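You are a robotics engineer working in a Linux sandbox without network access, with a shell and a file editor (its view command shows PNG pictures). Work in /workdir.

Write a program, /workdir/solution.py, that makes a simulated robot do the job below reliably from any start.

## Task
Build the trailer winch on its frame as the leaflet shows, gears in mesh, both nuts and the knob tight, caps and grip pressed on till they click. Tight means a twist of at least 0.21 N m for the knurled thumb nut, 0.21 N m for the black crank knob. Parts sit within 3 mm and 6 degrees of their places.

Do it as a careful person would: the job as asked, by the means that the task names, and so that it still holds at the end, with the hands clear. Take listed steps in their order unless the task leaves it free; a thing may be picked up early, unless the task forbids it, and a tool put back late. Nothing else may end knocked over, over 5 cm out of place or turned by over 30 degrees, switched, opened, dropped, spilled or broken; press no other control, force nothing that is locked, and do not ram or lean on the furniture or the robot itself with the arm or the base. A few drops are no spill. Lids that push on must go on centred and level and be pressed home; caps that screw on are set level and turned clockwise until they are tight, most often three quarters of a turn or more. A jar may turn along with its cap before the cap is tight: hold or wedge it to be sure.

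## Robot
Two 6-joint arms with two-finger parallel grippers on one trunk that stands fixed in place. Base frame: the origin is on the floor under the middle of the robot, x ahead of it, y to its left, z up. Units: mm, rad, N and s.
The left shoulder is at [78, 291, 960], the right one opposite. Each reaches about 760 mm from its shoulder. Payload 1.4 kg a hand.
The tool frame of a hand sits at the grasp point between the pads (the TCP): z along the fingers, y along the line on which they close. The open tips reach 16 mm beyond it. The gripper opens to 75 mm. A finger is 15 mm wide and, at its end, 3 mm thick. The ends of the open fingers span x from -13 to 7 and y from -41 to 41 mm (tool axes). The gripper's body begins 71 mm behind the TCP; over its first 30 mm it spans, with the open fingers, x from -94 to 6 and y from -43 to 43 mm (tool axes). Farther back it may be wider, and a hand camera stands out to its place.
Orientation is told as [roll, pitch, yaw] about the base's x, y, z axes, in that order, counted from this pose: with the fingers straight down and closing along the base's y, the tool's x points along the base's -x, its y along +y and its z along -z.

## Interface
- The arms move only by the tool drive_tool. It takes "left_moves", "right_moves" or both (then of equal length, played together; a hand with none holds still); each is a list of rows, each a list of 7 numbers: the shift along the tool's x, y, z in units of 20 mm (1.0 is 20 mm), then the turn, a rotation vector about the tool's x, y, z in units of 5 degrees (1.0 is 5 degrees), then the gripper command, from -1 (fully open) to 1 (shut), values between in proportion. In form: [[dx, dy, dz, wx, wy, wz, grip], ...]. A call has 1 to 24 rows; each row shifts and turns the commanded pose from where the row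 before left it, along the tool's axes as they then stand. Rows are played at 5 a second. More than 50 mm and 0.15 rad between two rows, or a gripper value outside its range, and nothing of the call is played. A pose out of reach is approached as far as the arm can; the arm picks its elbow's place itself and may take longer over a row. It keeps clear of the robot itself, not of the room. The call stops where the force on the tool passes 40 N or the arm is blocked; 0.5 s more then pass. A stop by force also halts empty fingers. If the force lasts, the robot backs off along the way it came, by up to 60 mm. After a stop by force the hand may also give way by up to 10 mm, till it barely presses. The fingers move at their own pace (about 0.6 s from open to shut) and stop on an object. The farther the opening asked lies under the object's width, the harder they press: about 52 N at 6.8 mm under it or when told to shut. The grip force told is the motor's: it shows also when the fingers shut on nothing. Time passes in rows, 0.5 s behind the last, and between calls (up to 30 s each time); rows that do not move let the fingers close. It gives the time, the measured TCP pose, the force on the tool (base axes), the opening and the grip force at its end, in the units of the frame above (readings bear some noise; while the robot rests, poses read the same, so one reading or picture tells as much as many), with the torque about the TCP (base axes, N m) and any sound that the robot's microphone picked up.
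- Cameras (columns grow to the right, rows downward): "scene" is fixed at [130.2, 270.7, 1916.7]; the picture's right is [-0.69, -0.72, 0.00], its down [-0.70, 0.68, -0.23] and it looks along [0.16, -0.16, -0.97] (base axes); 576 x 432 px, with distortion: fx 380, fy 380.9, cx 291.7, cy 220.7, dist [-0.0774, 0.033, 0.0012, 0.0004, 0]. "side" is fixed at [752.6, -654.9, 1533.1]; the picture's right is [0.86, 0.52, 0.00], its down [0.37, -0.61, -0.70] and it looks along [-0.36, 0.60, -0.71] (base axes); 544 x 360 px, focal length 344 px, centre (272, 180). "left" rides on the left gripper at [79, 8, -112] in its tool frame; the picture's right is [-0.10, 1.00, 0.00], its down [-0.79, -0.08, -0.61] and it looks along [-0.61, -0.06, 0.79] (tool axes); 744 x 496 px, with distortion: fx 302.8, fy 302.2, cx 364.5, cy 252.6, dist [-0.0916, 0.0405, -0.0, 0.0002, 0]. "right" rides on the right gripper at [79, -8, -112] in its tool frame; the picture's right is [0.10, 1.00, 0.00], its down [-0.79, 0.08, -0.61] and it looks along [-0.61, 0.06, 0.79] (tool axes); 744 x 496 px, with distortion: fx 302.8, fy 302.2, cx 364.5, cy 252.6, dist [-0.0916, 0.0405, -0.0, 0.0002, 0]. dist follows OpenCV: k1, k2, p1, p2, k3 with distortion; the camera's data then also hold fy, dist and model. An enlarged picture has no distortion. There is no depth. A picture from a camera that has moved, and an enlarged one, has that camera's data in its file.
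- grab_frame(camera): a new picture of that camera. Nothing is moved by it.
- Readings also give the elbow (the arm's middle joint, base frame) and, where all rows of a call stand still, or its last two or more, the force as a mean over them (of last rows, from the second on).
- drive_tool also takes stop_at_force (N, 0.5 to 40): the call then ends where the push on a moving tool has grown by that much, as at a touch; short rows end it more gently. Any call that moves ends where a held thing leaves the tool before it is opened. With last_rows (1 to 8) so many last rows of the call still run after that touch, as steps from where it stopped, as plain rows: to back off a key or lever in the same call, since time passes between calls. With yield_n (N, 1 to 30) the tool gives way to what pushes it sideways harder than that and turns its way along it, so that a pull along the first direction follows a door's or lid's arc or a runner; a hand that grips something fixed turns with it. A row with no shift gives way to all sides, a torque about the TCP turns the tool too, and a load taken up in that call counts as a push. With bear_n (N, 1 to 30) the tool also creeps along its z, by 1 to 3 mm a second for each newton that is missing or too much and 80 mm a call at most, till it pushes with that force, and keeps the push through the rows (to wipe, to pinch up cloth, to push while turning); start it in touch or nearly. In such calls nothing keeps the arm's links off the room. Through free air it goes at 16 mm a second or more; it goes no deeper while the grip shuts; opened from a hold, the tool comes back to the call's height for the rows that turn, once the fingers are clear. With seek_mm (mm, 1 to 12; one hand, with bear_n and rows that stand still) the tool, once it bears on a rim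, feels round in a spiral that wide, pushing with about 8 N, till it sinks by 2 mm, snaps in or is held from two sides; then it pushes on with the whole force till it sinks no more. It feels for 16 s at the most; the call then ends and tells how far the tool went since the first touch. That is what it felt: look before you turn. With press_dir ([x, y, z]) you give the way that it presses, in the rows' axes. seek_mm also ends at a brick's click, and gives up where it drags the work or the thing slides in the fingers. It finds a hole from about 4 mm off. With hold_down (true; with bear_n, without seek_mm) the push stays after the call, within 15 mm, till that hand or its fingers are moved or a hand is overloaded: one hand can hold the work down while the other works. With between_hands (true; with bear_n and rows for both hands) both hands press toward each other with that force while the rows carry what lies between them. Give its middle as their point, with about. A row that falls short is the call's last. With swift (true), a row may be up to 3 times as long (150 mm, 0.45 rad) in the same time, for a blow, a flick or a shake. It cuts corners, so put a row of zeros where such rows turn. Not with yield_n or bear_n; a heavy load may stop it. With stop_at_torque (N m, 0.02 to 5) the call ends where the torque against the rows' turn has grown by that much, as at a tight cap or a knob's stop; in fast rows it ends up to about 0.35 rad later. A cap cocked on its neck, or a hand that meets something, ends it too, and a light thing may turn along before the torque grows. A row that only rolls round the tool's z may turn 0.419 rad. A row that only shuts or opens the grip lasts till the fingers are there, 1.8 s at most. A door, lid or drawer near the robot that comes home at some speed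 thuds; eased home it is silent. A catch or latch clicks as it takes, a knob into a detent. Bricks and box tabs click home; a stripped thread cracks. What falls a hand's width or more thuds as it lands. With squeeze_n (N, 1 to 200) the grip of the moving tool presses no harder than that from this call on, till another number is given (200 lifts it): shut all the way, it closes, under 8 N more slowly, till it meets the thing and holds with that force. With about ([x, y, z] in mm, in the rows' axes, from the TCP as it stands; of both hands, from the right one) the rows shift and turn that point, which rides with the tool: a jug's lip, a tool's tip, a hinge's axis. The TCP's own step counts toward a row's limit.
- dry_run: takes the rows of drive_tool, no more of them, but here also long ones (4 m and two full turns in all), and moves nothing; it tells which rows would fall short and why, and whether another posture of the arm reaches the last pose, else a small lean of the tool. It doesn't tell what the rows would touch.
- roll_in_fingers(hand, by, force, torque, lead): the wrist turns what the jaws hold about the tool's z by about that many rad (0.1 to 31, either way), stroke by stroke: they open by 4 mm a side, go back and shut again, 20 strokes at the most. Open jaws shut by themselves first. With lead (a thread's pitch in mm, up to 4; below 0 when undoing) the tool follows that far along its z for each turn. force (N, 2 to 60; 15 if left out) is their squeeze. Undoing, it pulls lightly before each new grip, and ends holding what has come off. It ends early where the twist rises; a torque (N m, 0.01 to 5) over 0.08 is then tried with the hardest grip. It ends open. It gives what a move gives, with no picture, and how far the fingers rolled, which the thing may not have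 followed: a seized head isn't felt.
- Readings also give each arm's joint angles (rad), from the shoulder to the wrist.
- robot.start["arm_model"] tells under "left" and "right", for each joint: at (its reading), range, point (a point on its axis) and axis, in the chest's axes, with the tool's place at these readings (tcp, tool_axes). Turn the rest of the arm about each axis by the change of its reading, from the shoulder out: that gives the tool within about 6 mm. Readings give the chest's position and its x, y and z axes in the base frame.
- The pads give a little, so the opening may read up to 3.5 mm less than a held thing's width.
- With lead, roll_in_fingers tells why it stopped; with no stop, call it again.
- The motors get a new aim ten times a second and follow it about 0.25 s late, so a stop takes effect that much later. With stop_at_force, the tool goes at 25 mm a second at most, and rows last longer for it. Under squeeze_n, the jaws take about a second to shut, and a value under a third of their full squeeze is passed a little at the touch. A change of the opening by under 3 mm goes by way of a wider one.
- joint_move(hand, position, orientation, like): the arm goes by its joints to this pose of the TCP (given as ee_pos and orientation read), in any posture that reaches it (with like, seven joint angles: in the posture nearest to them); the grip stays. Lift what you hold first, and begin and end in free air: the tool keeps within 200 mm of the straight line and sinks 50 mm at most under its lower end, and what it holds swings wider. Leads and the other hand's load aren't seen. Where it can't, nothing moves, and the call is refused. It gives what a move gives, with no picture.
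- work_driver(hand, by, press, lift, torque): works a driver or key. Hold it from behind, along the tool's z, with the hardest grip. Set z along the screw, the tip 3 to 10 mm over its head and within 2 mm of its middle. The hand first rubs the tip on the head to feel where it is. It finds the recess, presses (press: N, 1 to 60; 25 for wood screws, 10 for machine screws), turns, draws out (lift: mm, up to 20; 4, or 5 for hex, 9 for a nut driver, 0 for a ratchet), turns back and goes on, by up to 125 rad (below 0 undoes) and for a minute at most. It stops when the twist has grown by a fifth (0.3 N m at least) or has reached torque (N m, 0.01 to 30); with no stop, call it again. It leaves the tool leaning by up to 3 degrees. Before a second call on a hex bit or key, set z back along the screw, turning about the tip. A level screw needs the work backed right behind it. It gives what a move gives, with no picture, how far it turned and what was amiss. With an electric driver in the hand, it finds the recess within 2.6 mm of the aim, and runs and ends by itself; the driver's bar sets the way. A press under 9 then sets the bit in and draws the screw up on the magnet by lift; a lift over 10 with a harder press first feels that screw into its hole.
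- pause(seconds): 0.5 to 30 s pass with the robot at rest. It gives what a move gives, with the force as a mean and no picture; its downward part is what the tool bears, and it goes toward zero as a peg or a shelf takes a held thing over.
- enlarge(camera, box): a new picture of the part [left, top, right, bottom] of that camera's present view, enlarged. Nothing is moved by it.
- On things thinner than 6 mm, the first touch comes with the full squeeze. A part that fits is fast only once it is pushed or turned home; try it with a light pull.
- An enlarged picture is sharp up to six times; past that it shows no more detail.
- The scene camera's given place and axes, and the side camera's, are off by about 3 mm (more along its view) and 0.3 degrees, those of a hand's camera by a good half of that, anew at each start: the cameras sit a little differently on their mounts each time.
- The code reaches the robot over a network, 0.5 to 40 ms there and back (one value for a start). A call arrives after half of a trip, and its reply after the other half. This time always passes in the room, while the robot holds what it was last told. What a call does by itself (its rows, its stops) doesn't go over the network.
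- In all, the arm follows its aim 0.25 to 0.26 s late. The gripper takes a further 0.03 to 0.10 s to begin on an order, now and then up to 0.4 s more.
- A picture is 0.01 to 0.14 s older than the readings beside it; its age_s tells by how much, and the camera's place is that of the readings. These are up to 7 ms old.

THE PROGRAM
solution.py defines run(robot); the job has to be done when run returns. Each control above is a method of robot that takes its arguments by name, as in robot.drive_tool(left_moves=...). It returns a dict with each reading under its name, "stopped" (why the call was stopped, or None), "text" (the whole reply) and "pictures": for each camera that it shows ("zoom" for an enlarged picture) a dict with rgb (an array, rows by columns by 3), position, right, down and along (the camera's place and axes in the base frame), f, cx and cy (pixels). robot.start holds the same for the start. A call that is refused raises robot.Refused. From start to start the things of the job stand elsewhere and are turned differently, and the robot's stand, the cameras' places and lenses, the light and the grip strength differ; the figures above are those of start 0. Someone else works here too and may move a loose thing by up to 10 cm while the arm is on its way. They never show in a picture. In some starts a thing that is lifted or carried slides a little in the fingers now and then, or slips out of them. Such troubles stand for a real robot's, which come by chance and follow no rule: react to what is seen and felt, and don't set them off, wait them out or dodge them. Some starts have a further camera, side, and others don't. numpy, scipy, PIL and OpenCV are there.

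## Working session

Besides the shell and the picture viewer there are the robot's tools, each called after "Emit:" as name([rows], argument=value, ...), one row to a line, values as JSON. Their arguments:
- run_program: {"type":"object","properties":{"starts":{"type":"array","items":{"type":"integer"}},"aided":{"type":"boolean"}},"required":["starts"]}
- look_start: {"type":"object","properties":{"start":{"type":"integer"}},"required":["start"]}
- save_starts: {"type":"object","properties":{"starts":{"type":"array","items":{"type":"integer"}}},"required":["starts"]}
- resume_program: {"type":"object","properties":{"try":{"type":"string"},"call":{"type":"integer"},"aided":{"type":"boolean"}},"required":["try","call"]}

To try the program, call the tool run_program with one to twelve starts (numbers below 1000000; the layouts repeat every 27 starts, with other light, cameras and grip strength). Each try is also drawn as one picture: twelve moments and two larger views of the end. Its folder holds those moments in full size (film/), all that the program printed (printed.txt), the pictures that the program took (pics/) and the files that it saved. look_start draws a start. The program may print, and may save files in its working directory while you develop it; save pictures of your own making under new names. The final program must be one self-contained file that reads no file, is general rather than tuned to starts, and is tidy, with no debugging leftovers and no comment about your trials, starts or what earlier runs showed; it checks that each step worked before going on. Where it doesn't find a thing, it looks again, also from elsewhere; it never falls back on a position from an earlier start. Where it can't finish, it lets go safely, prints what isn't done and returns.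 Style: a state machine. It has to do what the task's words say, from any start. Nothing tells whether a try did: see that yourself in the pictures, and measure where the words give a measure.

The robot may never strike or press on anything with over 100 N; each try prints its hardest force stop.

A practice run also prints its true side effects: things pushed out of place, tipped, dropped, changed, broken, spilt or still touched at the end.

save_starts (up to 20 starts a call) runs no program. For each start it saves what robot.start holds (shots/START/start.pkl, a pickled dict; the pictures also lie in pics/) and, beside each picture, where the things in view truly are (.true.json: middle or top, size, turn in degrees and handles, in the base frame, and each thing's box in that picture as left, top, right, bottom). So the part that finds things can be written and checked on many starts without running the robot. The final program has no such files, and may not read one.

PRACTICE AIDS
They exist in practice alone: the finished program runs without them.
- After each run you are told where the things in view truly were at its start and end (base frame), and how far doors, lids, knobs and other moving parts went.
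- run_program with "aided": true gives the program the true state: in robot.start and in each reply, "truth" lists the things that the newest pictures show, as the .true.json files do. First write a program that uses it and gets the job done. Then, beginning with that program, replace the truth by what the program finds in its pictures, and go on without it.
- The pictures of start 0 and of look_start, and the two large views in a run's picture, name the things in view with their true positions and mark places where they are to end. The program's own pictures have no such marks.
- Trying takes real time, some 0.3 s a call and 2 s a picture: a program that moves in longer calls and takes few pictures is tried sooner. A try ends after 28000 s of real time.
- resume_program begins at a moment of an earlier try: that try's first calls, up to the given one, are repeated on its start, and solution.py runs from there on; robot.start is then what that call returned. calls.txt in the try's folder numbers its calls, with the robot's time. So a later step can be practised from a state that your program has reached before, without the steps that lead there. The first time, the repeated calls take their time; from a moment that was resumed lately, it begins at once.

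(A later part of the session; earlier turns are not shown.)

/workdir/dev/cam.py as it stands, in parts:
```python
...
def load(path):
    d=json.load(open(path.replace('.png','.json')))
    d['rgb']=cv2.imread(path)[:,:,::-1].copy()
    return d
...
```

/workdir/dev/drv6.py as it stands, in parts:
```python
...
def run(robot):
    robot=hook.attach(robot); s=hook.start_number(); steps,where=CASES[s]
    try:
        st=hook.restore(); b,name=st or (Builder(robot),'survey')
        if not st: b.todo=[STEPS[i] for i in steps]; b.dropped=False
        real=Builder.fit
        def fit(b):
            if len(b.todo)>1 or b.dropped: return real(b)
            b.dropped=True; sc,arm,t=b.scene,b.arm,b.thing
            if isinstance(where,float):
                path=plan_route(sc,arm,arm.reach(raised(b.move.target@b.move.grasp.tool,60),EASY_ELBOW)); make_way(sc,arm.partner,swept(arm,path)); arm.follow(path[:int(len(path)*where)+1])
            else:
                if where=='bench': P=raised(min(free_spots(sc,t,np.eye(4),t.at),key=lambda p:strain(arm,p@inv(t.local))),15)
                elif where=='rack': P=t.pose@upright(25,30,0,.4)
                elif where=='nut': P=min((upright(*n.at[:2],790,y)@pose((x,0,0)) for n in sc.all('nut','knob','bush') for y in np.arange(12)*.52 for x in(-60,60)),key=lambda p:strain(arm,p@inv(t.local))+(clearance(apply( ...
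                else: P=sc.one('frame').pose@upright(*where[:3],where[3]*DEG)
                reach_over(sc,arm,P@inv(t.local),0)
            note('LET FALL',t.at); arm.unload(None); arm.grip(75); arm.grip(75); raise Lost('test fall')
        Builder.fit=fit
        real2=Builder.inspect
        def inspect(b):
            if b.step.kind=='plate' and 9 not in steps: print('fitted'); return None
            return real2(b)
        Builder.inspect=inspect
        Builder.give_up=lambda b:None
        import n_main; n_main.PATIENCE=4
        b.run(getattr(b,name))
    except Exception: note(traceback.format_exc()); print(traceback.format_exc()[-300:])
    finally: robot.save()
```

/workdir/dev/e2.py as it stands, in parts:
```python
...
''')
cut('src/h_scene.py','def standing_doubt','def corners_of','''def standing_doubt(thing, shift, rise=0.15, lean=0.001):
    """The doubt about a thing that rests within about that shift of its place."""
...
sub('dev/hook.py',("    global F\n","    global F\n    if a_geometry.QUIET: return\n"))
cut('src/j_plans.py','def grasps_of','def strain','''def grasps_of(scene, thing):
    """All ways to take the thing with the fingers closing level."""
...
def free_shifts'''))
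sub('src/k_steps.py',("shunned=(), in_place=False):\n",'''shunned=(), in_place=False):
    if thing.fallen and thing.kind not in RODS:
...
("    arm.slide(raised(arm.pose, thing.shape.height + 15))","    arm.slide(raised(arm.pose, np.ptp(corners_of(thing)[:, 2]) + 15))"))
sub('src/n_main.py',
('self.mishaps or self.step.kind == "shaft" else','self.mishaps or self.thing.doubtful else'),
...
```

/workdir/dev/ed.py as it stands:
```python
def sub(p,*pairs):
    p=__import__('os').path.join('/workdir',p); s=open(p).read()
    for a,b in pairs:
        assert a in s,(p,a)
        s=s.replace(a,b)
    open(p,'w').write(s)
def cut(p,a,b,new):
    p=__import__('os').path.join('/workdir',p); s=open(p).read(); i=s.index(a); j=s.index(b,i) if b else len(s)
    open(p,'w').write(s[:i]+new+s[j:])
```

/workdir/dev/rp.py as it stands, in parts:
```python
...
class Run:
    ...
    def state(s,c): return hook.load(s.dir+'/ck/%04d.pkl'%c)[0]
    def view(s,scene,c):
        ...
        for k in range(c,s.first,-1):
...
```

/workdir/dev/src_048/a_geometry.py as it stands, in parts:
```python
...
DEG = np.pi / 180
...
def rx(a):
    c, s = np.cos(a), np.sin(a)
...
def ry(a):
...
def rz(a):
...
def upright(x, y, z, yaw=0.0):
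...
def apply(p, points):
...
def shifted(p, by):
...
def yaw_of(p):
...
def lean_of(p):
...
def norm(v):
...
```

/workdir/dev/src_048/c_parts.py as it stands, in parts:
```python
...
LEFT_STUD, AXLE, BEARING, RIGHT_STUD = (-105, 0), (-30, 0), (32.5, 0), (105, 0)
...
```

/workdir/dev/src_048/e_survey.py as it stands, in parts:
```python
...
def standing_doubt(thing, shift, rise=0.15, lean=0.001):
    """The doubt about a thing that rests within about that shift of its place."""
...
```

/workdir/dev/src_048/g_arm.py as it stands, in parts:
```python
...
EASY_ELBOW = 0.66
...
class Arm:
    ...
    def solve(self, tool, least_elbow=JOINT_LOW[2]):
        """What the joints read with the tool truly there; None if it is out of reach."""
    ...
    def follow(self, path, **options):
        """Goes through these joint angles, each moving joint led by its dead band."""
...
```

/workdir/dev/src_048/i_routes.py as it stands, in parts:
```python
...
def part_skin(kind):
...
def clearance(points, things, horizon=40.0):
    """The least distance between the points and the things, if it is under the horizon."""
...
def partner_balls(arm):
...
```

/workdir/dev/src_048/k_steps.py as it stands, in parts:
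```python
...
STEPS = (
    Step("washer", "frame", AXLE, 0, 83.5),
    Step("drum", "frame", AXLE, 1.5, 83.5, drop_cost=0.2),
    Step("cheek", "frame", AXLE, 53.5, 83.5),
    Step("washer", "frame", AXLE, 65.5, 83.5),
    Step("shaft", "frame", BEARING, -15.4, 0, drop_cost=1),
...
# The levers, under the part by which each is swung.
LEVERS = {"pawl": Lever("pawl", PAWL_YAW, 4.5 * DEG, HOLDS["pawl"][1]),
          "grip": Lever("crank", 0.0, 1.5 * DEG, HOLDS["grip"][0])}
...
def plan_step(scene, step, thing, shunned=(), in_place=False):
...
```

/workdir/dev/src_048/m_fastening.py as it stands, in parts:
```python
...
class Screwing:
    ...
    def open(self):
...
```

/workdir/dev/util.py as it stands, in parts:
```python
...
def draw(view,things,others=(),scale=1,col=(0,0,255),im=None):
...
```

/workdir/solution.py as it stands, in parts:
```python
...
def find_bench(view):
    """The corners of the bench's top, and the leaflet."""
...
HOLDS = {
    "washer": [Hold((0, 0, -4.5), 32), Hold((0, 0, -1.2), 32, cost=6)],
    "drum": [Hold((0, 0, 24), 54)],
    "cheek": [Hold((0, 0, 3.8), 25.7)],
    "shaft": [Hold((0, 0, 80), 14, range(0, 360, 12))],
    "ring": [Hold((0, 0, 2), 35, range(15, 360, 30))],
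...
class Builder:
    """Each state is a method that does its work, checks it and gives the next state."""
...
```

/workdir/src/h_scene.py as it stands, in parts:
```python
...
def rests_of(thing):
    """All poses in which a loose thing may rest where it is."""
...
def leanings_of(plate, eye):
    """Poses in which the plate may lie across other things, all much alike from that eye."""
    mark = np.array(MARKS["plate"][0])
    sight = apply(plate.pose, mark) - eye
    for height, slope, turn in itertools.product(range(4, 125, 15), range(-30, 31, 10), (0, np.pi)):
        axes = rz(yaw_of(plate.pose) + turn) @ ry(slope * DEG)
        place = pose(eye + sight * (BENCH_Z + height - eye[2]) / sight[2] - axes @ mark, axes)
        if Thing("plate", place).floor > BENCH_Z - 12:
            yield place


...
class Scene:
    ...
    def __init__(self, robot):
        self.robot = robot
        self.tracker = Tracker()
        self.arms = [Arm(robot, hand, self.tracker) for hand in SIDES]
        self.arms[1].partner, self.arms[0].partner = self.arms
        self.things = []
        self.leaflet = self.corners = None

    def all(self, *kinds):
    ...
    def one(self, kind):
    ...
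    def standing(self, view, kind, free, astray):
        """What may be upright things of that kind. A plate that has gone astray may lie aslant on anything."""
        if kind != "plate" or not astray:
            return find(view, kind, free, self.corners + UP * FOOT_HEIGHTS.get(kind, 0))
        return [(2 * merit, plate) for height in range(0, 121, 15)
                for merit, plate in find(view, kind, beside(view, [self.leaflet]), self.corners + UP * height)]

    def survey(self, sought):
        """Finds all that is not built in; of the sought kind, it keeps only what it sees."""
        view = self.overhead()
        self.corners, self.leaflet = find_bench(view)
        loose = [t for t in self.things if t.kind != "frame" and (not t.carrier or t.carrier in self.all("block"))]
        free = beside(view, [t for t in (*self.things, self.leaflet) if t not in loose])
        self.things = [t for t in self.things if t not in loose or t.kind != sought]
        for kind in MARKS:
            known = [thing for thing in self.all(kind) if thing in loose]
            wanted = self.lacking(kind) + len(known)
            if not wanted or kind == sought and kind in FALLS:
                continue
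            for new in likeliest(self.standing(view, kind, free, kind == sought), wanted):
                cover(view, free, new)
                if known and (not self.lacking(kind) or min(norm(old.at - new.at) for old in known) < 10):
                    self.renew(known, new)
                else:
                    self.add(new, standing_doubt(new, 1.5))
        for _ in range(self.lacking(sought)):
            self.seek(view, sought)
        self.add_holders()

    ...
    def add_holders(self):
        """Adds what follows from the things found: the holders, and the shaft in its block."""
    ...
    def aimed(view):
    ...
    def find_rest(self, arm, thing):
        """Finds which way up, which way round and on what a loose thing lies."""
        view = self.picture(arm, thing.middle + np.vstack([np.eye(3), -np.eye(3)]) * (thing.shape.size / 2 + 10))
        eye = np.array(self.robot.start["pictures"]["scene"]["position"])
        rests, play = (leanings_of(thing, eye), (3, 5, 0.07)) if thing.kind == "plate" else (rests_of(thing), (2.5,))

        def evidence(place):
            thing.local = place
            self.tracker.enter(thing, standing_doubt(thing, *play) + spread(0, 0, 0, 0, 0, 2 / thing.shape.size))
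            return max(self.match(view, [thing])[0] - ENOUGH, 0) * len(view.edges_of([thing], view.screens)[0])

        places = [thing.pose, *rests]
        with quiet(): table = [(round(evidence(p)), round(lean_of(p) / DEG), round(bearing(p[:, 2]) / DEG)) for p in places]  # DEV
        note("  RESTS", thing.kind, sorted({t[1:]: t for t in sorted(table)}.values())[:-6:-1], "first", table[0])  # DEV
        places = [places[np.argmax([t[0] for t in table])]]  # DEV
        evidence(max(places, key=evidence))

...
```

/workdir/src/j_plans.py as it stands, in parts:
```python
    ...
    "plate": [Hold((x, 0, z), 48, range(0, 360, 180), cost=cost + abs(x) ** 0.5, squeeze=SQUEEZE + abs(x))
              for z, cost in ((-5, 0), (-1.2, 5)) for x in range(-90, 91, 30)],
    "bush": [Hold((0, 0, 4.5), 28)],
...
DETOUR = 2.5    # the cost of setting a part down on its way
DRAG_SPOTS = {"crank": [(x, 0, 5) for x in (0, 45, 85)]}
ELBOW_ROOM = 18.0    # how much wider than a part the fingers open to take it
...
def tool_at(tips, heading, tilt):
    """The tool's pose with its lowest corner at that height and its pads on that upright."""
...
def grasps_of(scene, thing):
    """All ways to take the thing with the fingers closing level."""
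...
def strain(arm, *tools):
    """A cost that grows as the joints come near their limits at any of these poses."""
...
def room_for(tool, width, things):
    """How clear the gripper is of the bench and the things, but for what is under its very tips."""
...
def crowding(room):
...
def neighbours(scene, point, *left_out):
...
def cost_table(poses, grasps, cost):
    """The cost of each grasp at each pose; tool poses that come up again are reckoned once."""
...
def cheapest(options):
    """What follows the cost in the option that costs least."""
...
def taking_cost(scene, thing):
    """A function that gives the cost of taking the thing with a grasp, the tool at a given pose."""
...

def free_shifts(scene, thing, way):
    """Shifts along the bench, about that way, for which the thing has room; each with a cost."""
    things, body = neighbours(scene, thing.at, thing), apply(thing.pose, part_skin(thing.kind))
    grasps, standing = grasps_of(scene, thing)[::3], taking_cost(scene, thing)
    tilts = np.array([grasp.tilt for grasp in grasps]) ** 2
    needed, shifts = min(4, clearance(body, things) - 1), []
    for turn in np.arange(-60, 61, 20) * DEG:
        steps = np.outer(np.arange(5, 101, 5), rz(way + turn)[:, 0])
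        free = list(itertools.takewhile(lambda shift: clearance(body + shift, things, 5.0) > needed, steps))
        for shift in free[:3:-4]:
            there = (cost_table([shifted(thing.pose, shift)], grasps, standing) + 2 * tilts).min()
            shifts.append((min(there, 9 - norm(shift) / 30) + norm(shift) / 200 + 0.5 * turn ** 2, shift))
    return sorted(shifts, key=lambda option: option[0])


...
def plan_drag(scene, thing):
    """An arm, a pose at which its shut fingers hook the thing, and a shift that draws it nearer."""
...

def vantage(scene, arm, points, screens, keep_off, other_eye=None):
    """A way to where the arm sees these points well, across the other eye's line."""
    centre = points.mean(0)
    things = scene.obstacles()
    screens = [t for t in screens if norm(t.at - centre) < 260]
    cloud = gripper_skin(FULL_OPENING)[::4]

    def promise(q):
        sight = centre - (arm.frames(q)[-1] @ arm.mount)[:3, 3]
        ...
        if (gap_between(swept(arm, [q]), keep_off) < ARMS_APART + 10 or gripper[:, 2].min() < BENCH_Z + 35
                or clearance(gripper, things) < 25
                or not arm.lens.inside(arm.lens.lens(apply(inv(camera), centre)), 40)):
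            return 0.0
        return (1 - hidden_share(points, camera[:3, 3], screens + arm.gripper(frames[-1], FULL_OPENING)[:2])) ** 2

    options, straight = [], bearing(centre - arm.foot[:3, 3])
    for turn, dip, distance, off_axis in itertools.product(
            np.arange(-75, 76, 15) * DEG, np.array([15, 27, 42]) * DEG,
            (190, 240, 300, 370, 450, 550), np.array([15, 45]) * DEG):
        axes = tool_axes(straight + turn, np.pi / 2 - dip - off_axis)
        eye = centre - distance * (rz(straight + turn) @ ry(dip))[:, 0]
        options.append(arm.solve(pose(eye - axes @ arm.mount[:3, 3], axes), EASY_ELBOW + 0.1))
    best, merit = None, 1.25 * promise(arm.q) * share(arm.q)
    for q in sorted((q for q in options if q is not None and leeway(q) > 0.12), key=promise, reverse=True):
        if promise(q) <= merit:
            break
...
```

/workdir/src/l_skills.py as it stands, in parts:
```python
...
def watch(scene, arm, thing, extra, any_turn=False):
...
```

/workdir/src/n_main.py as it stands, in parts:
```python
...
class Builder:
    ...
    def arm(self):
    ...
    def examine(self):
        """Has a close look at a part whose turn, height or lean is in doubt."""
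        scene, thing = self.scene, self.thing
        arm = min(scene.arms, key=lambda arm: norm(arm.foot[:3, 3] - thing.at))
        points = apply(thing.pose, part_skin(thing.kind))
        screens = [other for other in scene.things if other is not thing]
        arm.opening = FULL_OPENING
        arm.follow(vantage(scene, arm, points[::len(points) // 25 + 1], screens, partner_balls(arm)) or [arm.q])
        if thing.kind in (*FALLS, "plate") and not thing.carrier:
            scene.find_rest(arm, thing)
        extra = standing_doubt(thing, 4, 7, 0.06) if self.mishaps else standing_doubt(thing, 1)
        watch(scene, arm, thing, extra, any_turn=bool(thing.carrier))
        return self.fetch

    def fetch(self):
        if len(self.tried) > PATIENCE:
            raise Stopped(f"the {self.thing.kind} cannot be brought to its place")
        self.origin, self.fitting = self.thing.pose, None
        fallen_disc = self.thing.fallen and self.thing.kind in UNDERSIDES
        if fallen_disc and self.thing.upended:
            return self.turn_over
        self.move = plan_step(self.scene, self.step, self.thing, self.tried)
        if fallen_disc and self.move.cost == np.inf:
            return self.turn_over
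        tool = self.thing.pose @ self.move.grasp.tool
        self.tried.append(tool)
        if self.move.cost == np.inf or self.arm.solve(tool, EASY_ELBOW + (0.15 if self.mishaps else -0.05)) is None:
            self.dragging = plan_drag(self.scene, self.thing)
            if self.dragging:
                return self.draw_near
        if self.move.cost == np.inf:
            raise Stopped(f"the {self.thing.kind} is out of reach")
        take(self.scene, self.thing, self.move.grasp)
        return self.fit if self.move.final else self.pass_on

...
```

View /workdir/view/n002.png

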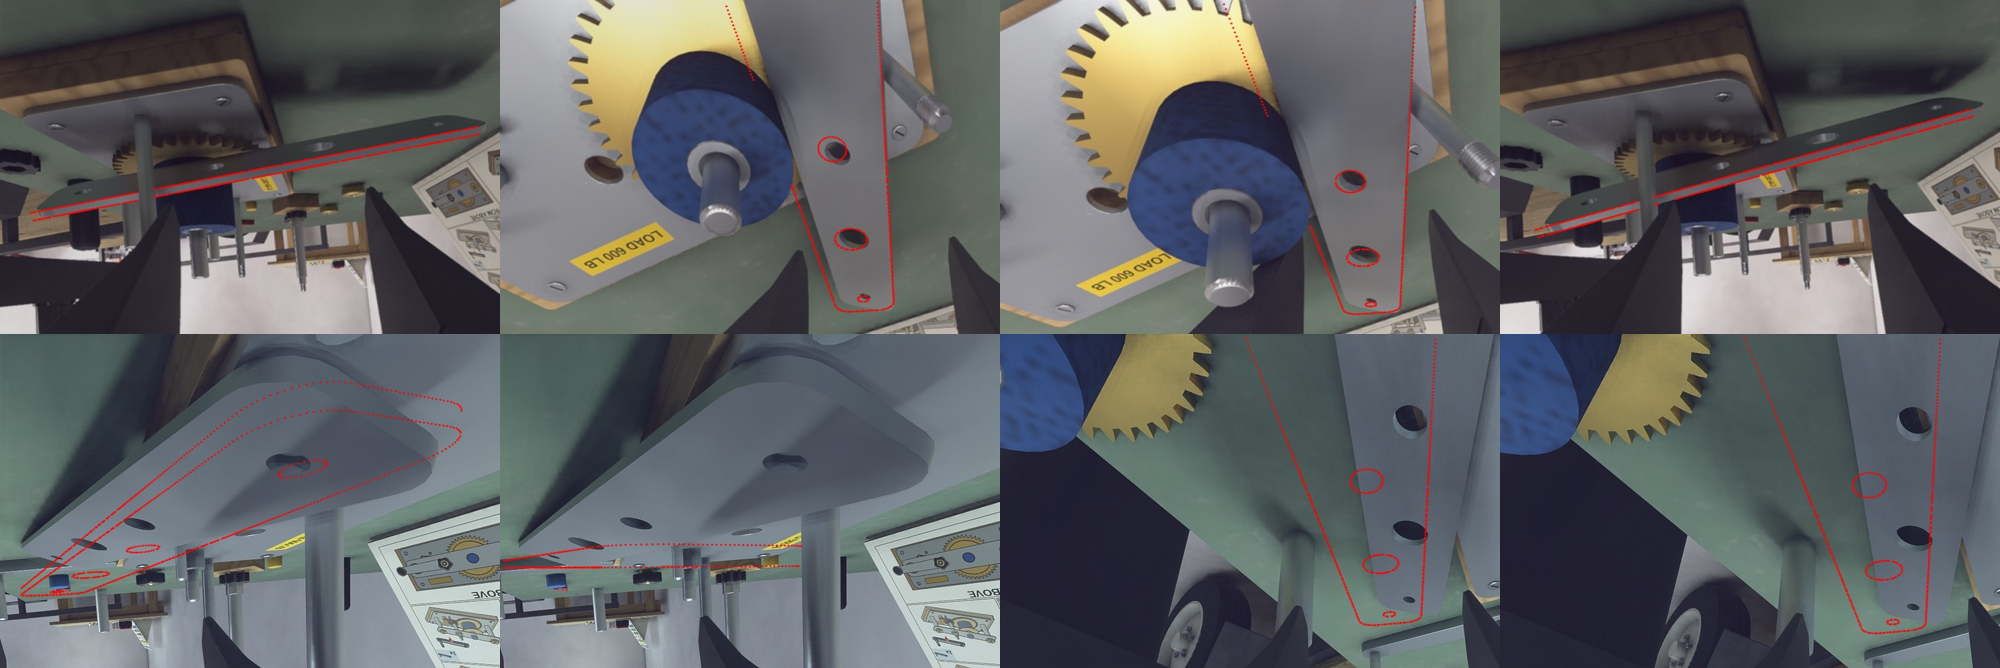

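```bash
cd /workdir/dev && python3 - <<'E'
from ed import *
sub('src/h_scene.py',
('''    for height, slope, turn in itertools.product(range(4, 125, 15), range(-30, 31, 10), (0, np.pi)):
        axes = rz(yaw_of(plate.pose) + turn) @ ry(slope * DEG)
''','''    for height, slope, roll, turn in itertools.product(range(6, 120, 18), range(-24, 25, 12), (-26, 0, 26), (0, 180)):
        axes = rz(yaw_of(plate.pose) + turn * DEG) @ ry(slope * DEG) @ rx(roll * DEG)
'''),('BENCH_Z - 12:','BENCH_Z - 18:'),('(3, 5, 0.07)','(3, 6, 0.09)'))
sub('src/n_main.py',
('''        arm.follow(vantage(scene, arm, points[::len(points) // 25 + 1], screens, partner_balls(arm)) or [arm.q])
''','''        dips = STEEP_DIPS if thing.kind == "plate" else DIPS
        arm.follow(vantage(scene, arm, points[::len(points) // 25 + 1], screens, partner_balls(arm), dips) or [arm.q])
'''),
('''        if self.move.cost == np.inf or self.arm.solve(tool, EASY_ELBOW + (0.15 if self.mishaps else -0.05)) is None:
            self.dragging = plan_drag(self.scene, self.thing)
            if self.dragging:
                return self.draw_near
''','''        self.dragging = None
        if self.thing.kind == "plate":
            self.dragging = plan_shove(self.scene, self.thing) if self.move.cost > AWKWARD else None
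        elif self.move.cost == np.inf or self.arm.solve(tool, EASY_ELBOW + (0.15 if self.mishaps else -0.05)) is None:
            self.dragging = plan_drag(self.scene, self.thing)
        if self.dragging:
            return self.draw_near
'''))
sub('src/j_plans.py',
('for x in range(-90, 91, 30)','for x in range(-60, 61, 15)'),
('''DRAG_SPOTS = ''','''AWKWARD = 13    # the cost beyond which the plate is rather shoved free than taken where it lies
DIPS, STEEP_DIPS = (15, 27, 42), (50, 65)    # the angles at which a camera looks down on a thing
DRAG_SPOTS = '''),
('keep_off, other_eye=None):','keep_off, dips=DIPS, other_eye=None):'),
('np.array([15, 27, 42]) * DEG','np.array(dips) * DEG'),
('''def free_shifts(''','''def free_run(scene, thing, way):
    """Ever longer shifts along the bench, in that direction, for which the thing has room."""
    things, body = neighbours(scene, thing.at, thing), apply(thing.pose, part_skin(thing.kind))
    needed, steps = min(4, clearance(body, things) - 1), np.outer(np.arange(5, 101, 5), rz(way)[:, 0])
    return list(itertools.takewhile(lambda shift: clearance(body + shift, things, 5.0) > needed, steps))


def free_shifts('''),
('''    things, body = neighbours(scene, thing.at, thing), apply(thing.pose, part_skin(thing.kind))
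    grasps, standing = grasps_of(scene, thing)[::3], taking_cost(scene, thing)
    tilts = np.array([grasp.tilt for grasp in grasps]) ** 2
    needed, shifts = min(4, clearance(body, things) - 1), []
    for turn in np.arange(-60, 61, 20) * DEG:
        steps = np.outer(np.arange(5, 101, 5), rz(way + turn)[:, 0])
        free = list(itertools.takewhile(lambda shift: clearance(body + shift, things, 5.0) > needed, steps))
        for shift in free[:3:-4]:
''','''    grasps, standing, shifts = grasps_of(scene, thing)[::3], taking_cost(scene, thing), []
    tilts = np.array([grasp.tilt for grasp in grasps]) ** 2
    for turn in np.arange(-60, 61, 20) * DEG:
        for shift in free_run(scene, thing, way + turn)[:3:-4]:
'''),
('''def vantage(''','''def plan_shove(scene, plate):
    """An arm, a pose at which its shut fingers stand in the plate's widest hole, and a shift that frees it."""
    things, standing = neighbours(scene, plate.at, plate), taking_cost(scene, plate)
    grasps = [grasp for grasp in grasps_of(scene, plate) if abs(grasp.hold.tips[0]) < 20]
    rim, hole = scene.corners[:, :2].astype(np.float32), apply(plate.pose, (*BEARING, 0.5))

    def price(shift):
        there = cost_table([shifted(plate.pose, 0.7 * shift)], grasps, standing).min()
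        on_bench = cv2.pointPolygonTest(rim, (plate.at + shift)[:2], True) > 40
        return there + norm(shift) / 40 if on_bench else np.inf

    def effort(arm, tool, shift):
        room = min(room_for(shifted(tool, shift * k / 4), 0, things) for k in range(5))
        return strain(arm, tool, shifted(tool, shift)) + crowding(room) + (np.pi - lean_of(tool)) ** 2

    ways = np.arange(0, 360, 30) * DEG
    tools = [tool_at(hole, way, tilt * DEG) for way in ways for tilt in (15, 30, 45)]
    with contextlib.suppress(Stopped):
        best, = cheapest((price(shift), shift) for way in ways for shift in free_run(scene, plate, way)[3::3])
        return cheapest((effort(arm, tool, best), arm, tool, best) for arm in scene.arms for tool in tools)
    return None


def vantage('''))
E
grep -n "vantage(" ../src/*.py
```

```text
../src/j_plans.py:426:def vantage(scene, arm, points, screens, keep_off, dips=DIPS, other_eye=None):
../src/l_skills.py:225:        path = vantage(scene, self.helper, points, screens, keep_off, (mouth @ arm.mount)[:3, 3])
../src/n_main.py:112:        arm.follow(vantage(scene, arm, points[::len(points) // 25 + 1], screens, partner_balls(arm), dips) or [arm.q])
```

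```bash
cd /workdir/dev && python3 - <<'E'
from ed import *
sub('src/l_skills.py',('keep_off, (mouth @ arm.mount)[:3, 3])','keep_off, DIPS, (mouth @ arm.mount)[:3, 3])'))
sub('src/j_plans.py',('dips=DIPS, other_eye','dips, other_eye'))
E
cat > y2.py <<'E'
from rp import *
import time,util,h_scene,j_plans,re
h_scene.note=lambda *a: a_geometry.QUIET or print(*a); j_plans.note=print
def cks(r,label): return [int(l[1:].split()[0]) for l in open(r.dir+'/notes.txt') if 'CHECKPOINT '+label in l]
if sys.argv[1]=='a':
  O=[]
  for s,c in((2001,136),(2004,86)):
    r=Run(f'049_start{s}'); k=cks(r,'examine plate')[0]; b=r.state(k); sc=b.scene; P=b.thing; t0=time.time()
    import types; sc.robot=types.SimpleNamespace(start=dict(pictures=dict(scene=json.load(open(glob.glob(r.dir+'/pics/*scene.json')[0])))))
    arm,v=r.view(sc,c); sc.picture=lambda *a: sc.aimed(v)
    sc.find_rest(arm,P); watch(sc,arm,P,standing_doubt(P,4,7,.06)); print(s,k,P.middle,yaw_of(P.pose)/DEG,lean_of(P.pose)/DEG,P.floor,time.time()-t0)
    O.append(cv2.resize(util.draw(sc.aimed(v),[P],()),(744,496))); m=plan_step(sc,STEPS[10],P); print(m.grasp.hold)
  cv2.imwrite('../view/n003.png',np.hstack(O))
else:
  for s in (2003,2009):
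    r=Run(f'049_start{s}'); K=cks(r,'fetch plate'); b=r.state(K[-1]); t0=time.time(); d=plan_shove(b.scene,b.thing); print(s,K,cks(r,'examine plate'),d and (d[0].hand,180-lean_of(d[1])/DEG,d[2]),time.time()-t0)
  j_plans.note=lambda *a:0; sc=b.scene
  for N in range(27):
    T,sc.corners=pickle.load(open(f'/workdir/dev/worlds/world{N}.pkl','rb')); sc.leaflet=T[0]; sc.things=T[1:-1]; sc.add=lambda t,d: sc.things.append(t); sc.add_holders(); done=[]; out=[]
    for st in STEPS[:11]:
        t=[t for t in sc.all(st.kind) if t not in done][0]; done.append(t)
        if st.kind=='plate' or st.kind=='washer' and N%4==0: m=plan_step(sc,st,t); out.append((m.grasp.hold.cost,round(m.cost,1)))
        t.carrier=sc.one(st.guide); t.local=upright(*st.at,st.seat,0)
    print(N,*('%.0f/%.1f'%o for o in out),end='; ')
E
(OMP_NUM_THREADS=1 python3 y2.py a > /tmp/a.txt 2>&1 &  OMP_NUM_THREADS=1 timeout 170 python3 -u y2.py b >/tmp/b.txt 2>&1; wait); tail -n 25 /tmp/a.txt; tail -n 25 /tmp/b.txt; sed -n '/LET FALL/,$p' ../runs/049_start2002/notes.txt | grep -E "plan|->|TRUTH" | head -8;  sed -n '/LET FALL/,$p' ../runs/049_start2006/notes.txt | grep -E "plan|->|TRUTH" | head -4
```

```text
  RESTS plate [(183, 28, -78), (171, 26, -101), (143, 28, -124), (123, 35, -61), (115, 28, 56)] first (32, 0, -149)
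   fit ['plate'] 485 sup 0.58 odd 2.7 [-2.31  0.09  2.61 -4.41  4.75  2.24] 
   fit ['plate'] 485 sup 0.58 odd 2.7 [-2.31  0.09  2.61 -4.41  4.75  2.24] 
   fit ['plate'] 485 sup 0.58 odd 2.7 [-2.31  0.09  2.61 -4.41  4.75  2.24] 
   fit ['plate'] 485 sup 0.58 odd 1.6 [-2.31  0.09  2.61 -4.42  4.75  2.24] wide
2001 125 [530.91 127.44 783.82] -12.217117468937293 31.239972792673562 756.3923604613627 53.3058967590332
plan plate take 4.1 put 0.1 direct 4.3
  -> left tilt 20 cost 4.3 True heading -21 -90 [530.9  128.48 782.11] [473.42  58.78 834.11]
Hold(tips=(0, 0, -5), width=48, headings=range(0, 360, 180), makeshift=False, cost=0.0, squeeze=30)
  RESTS plate [(152, 26, 161), (144, 28, 138), (130, 28, -176), (112, 0, 0), (93, 12, -109)] first (84, 0, 168)
   fit ['plate'] 506 sup 0.51 odd 6.2 [-0.19 -2.15  4.21  6.13 -5.71 -6.24] 
   fit ['plate'] 506 sup 0.51 odd 6.2 [-0.19 -2.15  4.21  6.13 -5.71 -6.24] 
   fit ['plate'] 506 sup 0.51 odd 6.2 [-0.19 -2.15  4.21  6.13 -5.71 -6.24] 
   fit ['plate'] 506 sup 0.51 odd 3.8 [-0.19 -2.15  4.23  6.13 -5.73 -6.26] wide
2004 75 [348.66  45.73 760.77] -108.86382946270389 18.266966407452525 740.2418476121726 48.41552448272705
plan plate take 4.6 put 0.0 direct 5.0
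  -> left tilt 30 cost 5.0 True heading -117 -90 [349.29  45.73 758.87] [419.65  64.23 833.96]
Hold(tips=(0, 0, -5), width=48, headings=range(0, 360, 180), makeshift=False, cost=0.0, squeeze=30)
2003 [81, 125, 170, 195, 220] [118, 188, 213] None 0.0604095458984375
2009 [127, 173, 201, 230, 258] [165, 193, 222, 250] ('left', np.float64(30.0), array([ 30.31, -17.5 ,   0.  ])) 7.69049596786499
0 0/1.1 0/1.6 0/0.2; 1 0/0.5; 2 0/0.2; 3 0/0.4; 4 0/1.1 0/1.6 0/0.2; 5 0/0.2; 6 0/0.5; Traceback (most recent call last):
  File "/workdir/dev/y2.py", line 19, in <module>
    T,sc.corners=pickle.load(open(f'/workdir/dev/worlds/world{N}.pkl','rb')); sc.leaflet=T[0]; sc.things=T[1:-1]; sc.add=lambda t,d: sc.things.append(t); sc.add_holders(); done=[]; out=[]
                             ~~~~^^^^^^^^^^^^^^^^^^^^^^^^^^^^^^^^^^^^^^^^^^
FileNotFoundError: [Errno 2] No such file or directory: '/workdir/dev/worlds/world7.pkl'
[125 196]      TRUTH plate err [-2.44  5.8   0.87] yaw -0.3 [483.0, 351.0, 762.0] [749.0, 775.0] lean 5.4
[125 196] plan plate take 0.1 put 0.1 direct 0.2
[125 196]   -> left tilt 0 cost 0.2 True heading 102 90 [480.48 356.63 760.88] [469.61 167.94 834.08]
[129 224]      TRUTH plate err [-0.96  6.23  0.7 ] yaw -0.3 [483.0, 351.0, 762.0] [749.0, 775.0] lean 5.5
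[132 226]      TRUTH plate err [-0.91  6.44  0.79] yaw -0.3 [483.0, 351.0, 762.0] [749.0, 775.0] lean 5.5
[138 235]      TRUTH plate err [-1.27  6.93  1.42] yaw -0.2 [482.0, 351.0, 782.0] [769.0, 796.0] lean 6.1
[145 249]      TRUTH plate err [-0.69  7.39  0.33] yaw -0.3 [468.0, 161.0, 862.0] [859.0, 865.0] lean 0.3
[152 259]      TRUTH plate err [-1.05  6.9   0.16] yaw -0.1 [469.0, 162.0, 857.0] [854.0, 860.0] lean 0.2
[89 131]      TRUTH washer err [-11.86  -5.38   0.26] yaw 0.0 [337.0, 396.0, 760.0] [759.0, 762.0] lean 0.0
[89 131] plan washer take 0.6 put 0.4 direct 1.1
[89 131]   -> left tilt 0 cost 1.1 True heading 75 15 [325.14 390.62 759.01] [458.35 183.52 763.98]
[92 144]      TRUTH washer err [-11.39  -5.23   0.27] yaw 0.0 [337.0, 396.0, 760.0] [759.0, 762.0] lean 0.0
```

View /workdir/view/n003.png

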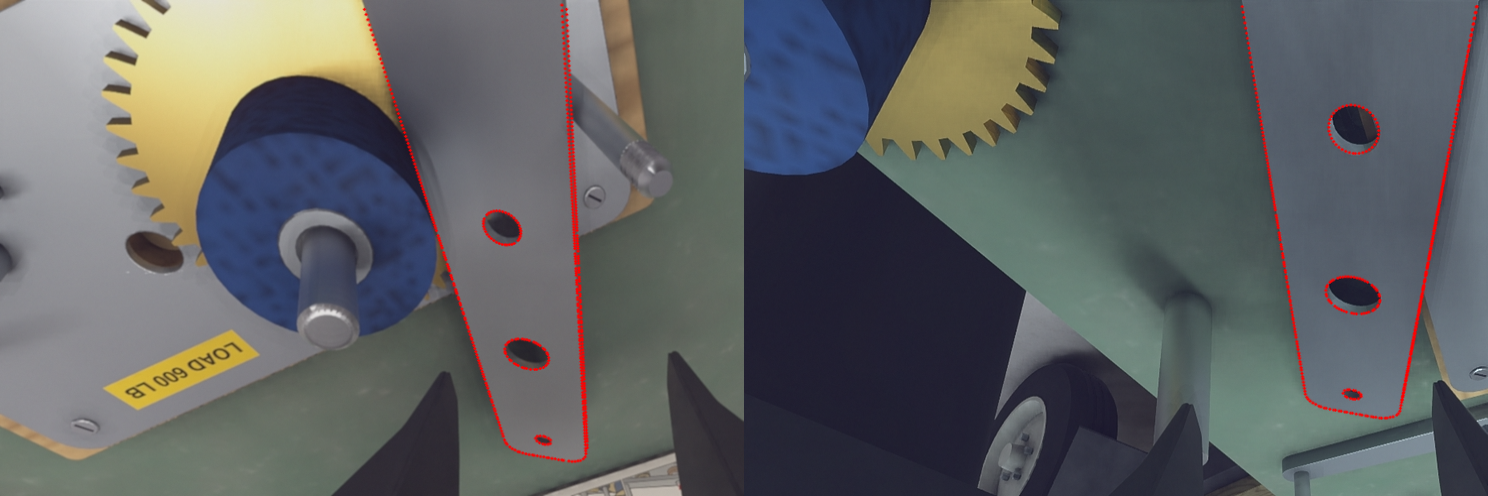

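```bash
cd /workdir && grep -h "pawl stands" runs/04[78]*/printed.txt | awk '{printf "%s ",$4}'; echo; sed -n '/^def askew/,/^class /p' src/m_fastening.py | head -60; cp dev/drv6.py solution.py
```

```text
4 3 4 2 3 4 4 6 4 1 3 3 
def askew(scene, arm, lever):
    """Looks how far the lever is turned from its place."""
    thing = scene.one(lever.kind)
    scene.tracker.loosen(thing, spread(0, 0, 0, 0, 0, 0.02))
    scene.look_at(arm, thing, PLAY[lever.kind])
    return yaw_of(inv(scene.one("frame").pose) @ thing.pose) - lever.yaw


def swing(scene, lever, handle, angle):
    """Grips the handle and turns the lever by that angle; gives the arm that did it."""
    grasps = [Grasp(arm, lever.hold, tool) for arm in scene.arms for tool in tools_for(lever.hold)]
    grasp, = cheapest(zip(taking_costs(scene, handle, grasps, ()), grasps))
    arm, thing = grasp.arm, scene.one(lever.kind)
    close_on(scene, handle, grasp, standing_doubt(handle, 1))
    thing.local = thing.local @ pose(axes=rz(angle))
    arm.slide(handle.pose @ grasp.tool, 4)
    arm.shiver(arm.reach(handle.pose @ grasp.tool), 6)
    arm.aim = arm.q
    arm.grip(grasp.opening)
    arm.slide(raised(arm.pose, 45))
    scene.tracker.loosen(scene.one("shaft"), spread(0, 0, 0, 0, 0, 0.15))
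    return arm


def plan_stroke(scene, arm, step, thing, keep_off=None):
    """The longest clockwise run of tool poses, on the seated part, through which the arm can turn it."""
    hold, seat = HOLDS[thing.kind][0], seat_of(scene, step)
    things, best, merit = neighbours(scene, seat[:3, 3], thing), [], -np.inf
    ahead = bearing(seat[:3, 3] - arm.foot[:3, 3]) - yaw_of(seat)

    def fits(tool):
        ends = seat @ tool, raised(seat @ tool, step.depth)
        return (strain(arm, *ends) < 1.5 and room_for(ends[0], hold.width + 12, things) > 3.5
                and (keep_off is None or gap_between(swept(arm, map(arm.solve, ends)), keep_off) > ARMS_APART))

    for tilt in range(-5, 41, 5):
        tools = [tool_at(STROKE_TIPS, ahead - k * STROKE_STEP, tilt * DEG) for k in range(-11, 12)]
        for good, run in itertools.groupby(tools, fits):
            run = list(run)
            if good and len(run) - abs(tilt) / 4 > merit:
                best, merit = run, len(run) - abs(tilt) / 4
    return merit, best


def plan_brace(scene, arm, keep_off):
    """A grasp of the crank's pin that leaves the other hand as much room as it can."""
    crank, hold = scene.one("crank"), Hold((*CRANK_PIN, 20), 10)
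    things = neighbours(scene, apply(crank.pose, hold.tips), crank)

    def cost(grasp):
        tool = crank.pose @ grasp.tool
        cost = strain(arm, tool, raised(tool, 50))
        if cost == np.inf:
            return cost
        gap = gap_between(swept(arm, [arm.solve(tool)]), keep_off)
        return cost + crowding(room_for(tool, grasp.opening, things)) + 0.3 * grasp.tilt - min(gap, 30) / 8

    grasps = [Grasp(arm, hold, tool_at(hold.tips, heading, tilt))
              for heading in np.arange(90, 271, 15) * DEG for tilt in np.arange(30, 81, 10) * DEG]
    best = min(grasps, key=cost)
```

Emit:
resume_program(try="049_start2009", call=165, aided=true)

```text
start 2009: the program ran to its end; ended at 399 s after 85 calls; force stops 0; side effects: none; picture: runs/050_start2009/film.png
truly, at the start (base frame, mm): nylon thrust washer middle [324.0, 428.0, 760.0], turned -82.0 degrees; nylon thrust washer middle [332.0, 373.0, 760.0], turned -82.0 degrees; geared strap drum middle [573.0, 366.0, 765.0], turned 95.0 degrees; drum cheek middle [372.0, 660.0, 746.0], turned -112.0 degrees; pinion shaft middle [486.0, -57.0, 809.0], turned -68.0 degrees; ratchet ring middle [464.0, 655.0, 745.0], turned -116.0 degrees; red pawl middle [520.0, -135.0, 745.0], turned -108.0 degrees; spacer tube middle [462.0, -163.0, 775.0], turned 28.0 degrees; spacer tube middle [397.0, -33.0, 775.0], turned -25.0 degrees; upper side plate middle [438.0, 448.0, 756.0], turned -95.0 degrees; bronze bush middle [349.0, 503.0, 746.0], turned -169.0 degrees; winch crank middle [313.0, 45.0, 765.0], turned -80.0 degrees; knurled thumb nut middle [328.0, 154.0, 747.0], turned 16.0 degrees; knurled thumb nut middle [320.0, 302.0, 747.0], turned 14.0 degrees; black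 crank knob middle [398.0, -257.0, 748.0], turned 30.0 degrees; yellow pawl cap middle [287.0, -182.0, 746.0], turned -141.0 degrees
truly, at the end (base frame, mm): nylon thrust washer middle [324.0, 428.0, 760.0], turned -82.0 degrees; nylon thrust washer middle [332.0, 373.0, 760.0], turned -82.0 degrees; geared strap drum middle [470.0, 190.0, 789.0], turned 75.0 degrees; drum cheek middle [372.0, 660.0, 746.0], turned -112.0 degrees; pinion shaft middle [486.0, -57.0, 809.0], turned -68.0 degrees; ratchet ring middle [464.0, 655.0, 745.0], turned -116.0 degrees; red pawl middle [520.0, -135.0, 745.0], turned -108.0 degrees; spacer tube middle [462.0, -163.0, 775.0], turned 28.0 degrees; spacer tube middle [470.0, 265.0, 799.0], turned 34.0 degrees; upper side plate middle [559.0, 180.0, 742.0], turned -91.0 degrees; bronze bush middle [349.0, 503.0, 746.0], turned -169.0 degrees; winch crank middle [313.0, 45.0, 765.0], turned -80.0 degrees; knurled thumb nut middle [328.0, 154.0, 747.0], turned 16.0 degrees; knurled thumb nut middle [320.0, 302.0, 747.0], turned 14.0 degrees; black crank knob middle [398.0, -257.0, 748.0], turned 30.0 degrees; yellow pawl cap middle [287.0, -182.0, 746.0], turned -141.0 degrees
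Setback: 'scene'.
Setback: 'scene'.
Setback: 'scene'.
Setback: 'scene'.
```

```bash
cd /workdir/dev && python3 - <<'E'
from ed import *
sub('src/h_scene.py',
('''        eye = np.array(self.robot.start["pictures"]["scene"]["position"])
        rests, play = (leanings_of(thing, eye), (3, 6, 0.09)) if thing.kind == "plate" else (rests_of(thing), (2.5,))
''','''        if thing.kind == "plate":
            rests, play = leanings_of(thing, self.viewpoint), (3, 6, 0.09)
        else:
            rests, play = rests_of(thing), (2.5,)
'''),
('self.leaflet = self.corners = None','self.leaflet = self.corners = self.viewpoint = None'),
('''        return [(2 * merit, plate)''','''        self.viewpoint = view.camera[:3, 3]
        return [(2 * merit, plate)'''))
sub('src/h_scene.py',('''        self.viewpoint = view.camera[:3, 3]
        return [(2''','        return [(2'),
('''        self.corners, self.leaflet = find_bench(view)
''','''        self.viewpoint = view.camera[:3, 3]
        self.corners, self.leaflet = find_bench(view)
'''))
sub('src/k_steps.py',('4.5 * DEG, HOLDS','3.2 * DEG, HOLDS'))
sub('dev/drv6.py',("        real=Builder.fit\n","        b.scene.viewpoint=np.array([130.,270,1916]); real=Builder.fit\n"))
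E
cp drv6.py ../solution.py
```

```text
(no output)
```

Emit:
resume_program(try="049_start2009", call=165, aided=true)

```text
start 2009: the program ran to its end; ended at 648 s after 137 calls; force stops 0; side effects: none; picture: runs/051_start2009/film.png
truly, at the start (base frame, mm): nylon thrust washer middle [324.0, 428.0, 760.0], turned -82.0 degrees; nylon thrust washer middle [332.0, 373.0, 760.0], turned -82.0 degrees; geared strap drum middle [573.0, 366.0, 765.0], turned 95.0 degrees; drum cheek middle [372.0, 660.0, 746.0], turned -112.0 degrees; pinion shaft middle [486.0, -57.0, 809.0], turned -68.0 degrees; ratchet ring middle [464.0, 655.0, 745.0], turned -116.0 degrees; red pawl middle [520.0, -135.0, 745.0], turned -108.0 degrees; spacer tube middle [462.0, -163.0, 775.0], turned 28.0 degrees; spacer tube middle [397.0, -33.0, 775.0], turned -25.0 degrees; upper side plate middle [438.0, 448.0, 756.0], turned -95.0 degrees; bronze bush middle [349.0, 503.0, 746.0], turned -169.0 degrees; winch crank middle [313.0, 45.0, 765.0], turned -80.0 degrees; knurled thumb nut middle [328.0, 154.0, 747.0], turned 16.0 degrees; knurled thumb nut middle [320.0, 302.0, 747.0], turned 14.0 degrees; black crank knob middle [398.0, -257.0, 748.0], turned 30.0 degrees; yellow pawl cap middle [287.0, -182.0, 746.0], turned -141.0 degrees
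truly, at the end (base frame, mm): nylon thrust washer middle [324.0, 428.0, 760.0], turned -82.0 degrees; nylon thrust washer middle [332.0, 373.0, 760.0], turned -82.0 degrees; geared strap drum middle [470.0, 190.0, 789.0], turned 75.0 degrees; drum cheek middle [372.0, 660.0, 746.0], turned -112.0 degrees; pinion shaft middle [486.0, -57.0, 809.0], turned -68.0 degrees; ratchet ring middle [464.0, 655.0, 745.0], turned -116.0 degrees; red pawl middle [520.0, -135.0, 745.0], turned -108.0 degrees; spacer tube middle [462.0, -163.0, 775.0], turned 28.0 degrees; spacer tube middle [470.0, 265.0, 799.0], turned 34.0 degrees; upper side plate middle [559.0, 180.0, 742.0], turned -91.0 degrees; bronze bush middle [349.0, 503.0, 746.0], turned -169.0 degrees; winch crank middle [313.0, 45.0, 765.0], turned -80.0 degrees; knurled thumb nut middle [328.0, 154.0, 747.0], turned 16.0 degrees; knurled thumb nut middle [320.0, 302.0, 747.0], turned 14.0 degrees; black crank knob middle [398.0, -257.0, 748.0], turned 30.0 degrees; yellow pawl cap middle [287.0, -182.0, 746.0], turned -141.0 degrees
Setback: the plate is not in sight.
Setback: the plate is not in sight.
Setback: the plate is out of reach.
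Setback: the plate is not in sight.
```

```bash
cd /workdir; python3 dev/build.py; grep -E "RESTS|TRUTH|plan|->|width|take err|sink|MISHAP|bearing|dragged|CHECKP|vantage|lowered|Error" runs/051_start2009/notes.txt | cut -c1-170 | head -70
```

```text
3265 lines; longest 118 ; unused: [] ; leftovers: []
twice set()
[165 248] CHECKPOINT examine plate
[166 248]   vantage left moves 1.08
[171 257]   RESTS plate [(142, 0, 0), (140, 12, -91), (140, 0, -8), (111, 26, -1), (101, 26, 179)] first (140, 0, -8)
[172 257]      TRUTH plate err [0.3  2.46 0.67] yaw -0.4 [559.0, 180.0, 742.0] [740.0, 744.0] lean 0.2
[172 257] CHECKPOINT fetch plate
[172 257] plan plate take inf put 0.0 direct inf
[172 257]   -> left tilt 20 cost inf True heading -91 -90 [559.3  182.46 740.67] [470.72 163.89 834.06]
[172 257] CHECKPOINT draw_near plate
[175 305]      TRUTH plate err [0.01 2.38 0.52] yaw -0.4 [559.0, 180.0, 742.0] [740.0, 744.0] lean 0.1
[178 307]      TRUTH plate err [-0.04  2.4   0.61] yaw -0.4 [559.0, 180.0, 742.0] [740.0, 744.0] lean 0.1
[182 314]   sink 7.2 left 2.8
[183 315]   bearing [-1.87 -0.96 -0.62] [-0.9  1.   2.5]
[184 318]   dragged [-30.24  14.52  -1.76] [-9.1  3.5  8.8]
[188 321]      TRUTH plate err [ 30.27 -15.1    0.61] yaw -84.4 [559.0, 180.0, 742.0] [740.0, 744.0] lean 0.1
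[189 321]      TRUTH plate err [ 30.27 -15.1    0.61] yaw -84.4 [559.0, 180.0, 742.0] [740.0, 744.0] lean 0.1
[189 321] MISHAP Lost('the plate is not in sight') 
[189 321] CHECKPOINT recover plate
[192 330] CHECKPOINT survey plate
[209 337] CHECKPOINT choose plate
[209 337] CHECKPOINT examine plate
[210 337]   vantage left moves 1.08
[215 376]   RESTS plate [(151, 12, -91), (146, 0, 0), (146, 0, -8), (116, 26, -1), (107, 12, 89)] first (146, 0, -8)
[216 376]      TRUTH plate err [0.46 2.26 0.99] yaw -0.5 [559.0, 180.0, 742.0] [740.0, 744.0] lean 0.1
[216 376] CHECKPOINT fetch plate
[216 376] plan plate take inf put 0.0 direct inf
[216 376]   -> left tilt 20 cost inf True heading -91 -90 [559.45 182.26 740.99] [470.74 163.91 834.06]
[216 376] CHECKPOINT draw_near plate
[219 423]      TRUTH plate err [0.01 2.55 0.71] yaw -0.4 [559.0, 180.0, 742.0] [740.0, 744.0] lean 0.2
[222 425]      TRUTH plate err [0.01 2.65 0.7 ] yaw -0.4 [559.0, 180.0, 742.0] [740.0, 744.0] lean 0.2
[225 429]   sink 7.3 left 3.9
[226 430]   bearing [-0.98  0.99 -0.68] [-1.1 -0.5  4.9]
[227 433]   dragged [-30.19  15.46  -1.83] [-8.6  4.   9.1]
[231 436]      TRUTH plate err [ 30.32 -14.85   0.7 ] yaw -72.4 [559.0, 180.0, 742.0] [740.0, 744.0] lean 0.2
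[232 436]      TRUTH plate err [ 30.32 -14.85   0.7 ] yaw -72.4 [559.0, 180.0, 742.0] [740.0, 744.0] lean 0.2
[232 436] MISHAP Lost('the plate is not in sight') 
[232 436] CHECKPOINT recover plate
[235 445] CHECKPOINT survey plate
[252 452] CHECKPOINT choose plate
[252 452] CHECKPOINT examine plate
[253 452]   vantage left moves 1.08
[258 490]   RESTS plate [(143, 12, -91), (142, 0, 0), (142, 0, -8), (112, 26, -1), (104, 12, 89)] first (142, 0, -8)
[259 490]      TRUTH plate err [ 1.43  4.84 -3.36] yaw -0.2 [559.0, 180.0, 742.0] [740.0, 744.0] lean 9.6
[259 490] CHECKPOINT fetch plate
[259 490] plan plate take inf put 0.0 direct inf
[259 490]   -> left tilt 20 cost inf True heading -88 -90 [560.77 184.83 736.66] [470.74 163.91 834.06]
[259 490] MISHAP Stopped('the plate is out of reach') 
[259 490] CHECKPOINT recover plate
[262 539] CHECKPOINT survey plate
[279 546] CHECKPOINT choose plate
[279 546] CHECKPOINT examine plate
[280 546]   vantage left moves 1.08
[285 584]   RESTS plate [(140, 0, 0), (140, 0, -8), (139, 12, -91), (109, 26, -1), (104, 12, 89)] first (140, 0, -8)
[286 584]      TRUTH plate err [0.25 2.59 0.8 ] yaw -0.4 [559.0, 180.0, 742.0] [740.0, 744.0] lean 0.2
[286 584] CHECKPOINT fetch plate
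[286 584] plan plate take inf put 0.0 direct inf
[286 584]   -> left tilt 20 cost inf True heading -91 -90 [559.26 182.6  740.8 ] [470.75 163.92 834.06]
[286 584] CHECKPOINT draw_near plate
[290 631]      TRUTH plate err [-0.01  2.24  0.8 ] yaw -0.4 [559.0, 180.0, 742.0] [740.0, 744.0] lean 0.1
[293 633]      TRUTH plate err [-0.05  2.26  0.83] yaw -0.4 [559.0, 180.0, 742.0] [740.0, 744.0] lean 0.1
[295 637]   sink 7.6 left 2.3
[296 638]   bearing [-0.45  0.11 -0.79] [-1.1  0.   2.2]
[297 641]   dragged [-29.44  14.48  -2.02] [-9.9  3.7 10.6]
[301 644]      TRUTH plate err [ 30.26 -15.24   0.83] yaw -72.4 [559.0, 180.0, 742.0] [740.0, 744.0] lean 0.1
[302 644]      TRUTH plate err [ 30.26 -15.24   0.83] yaw -72.4 [559.0, 180.0, 742.0] [740.0, 744.0] lean 0.1
[302 644] MISHAP Lost('the plate is not in sight') 
[302 644] CHECKPOINT <lambda> plate
```

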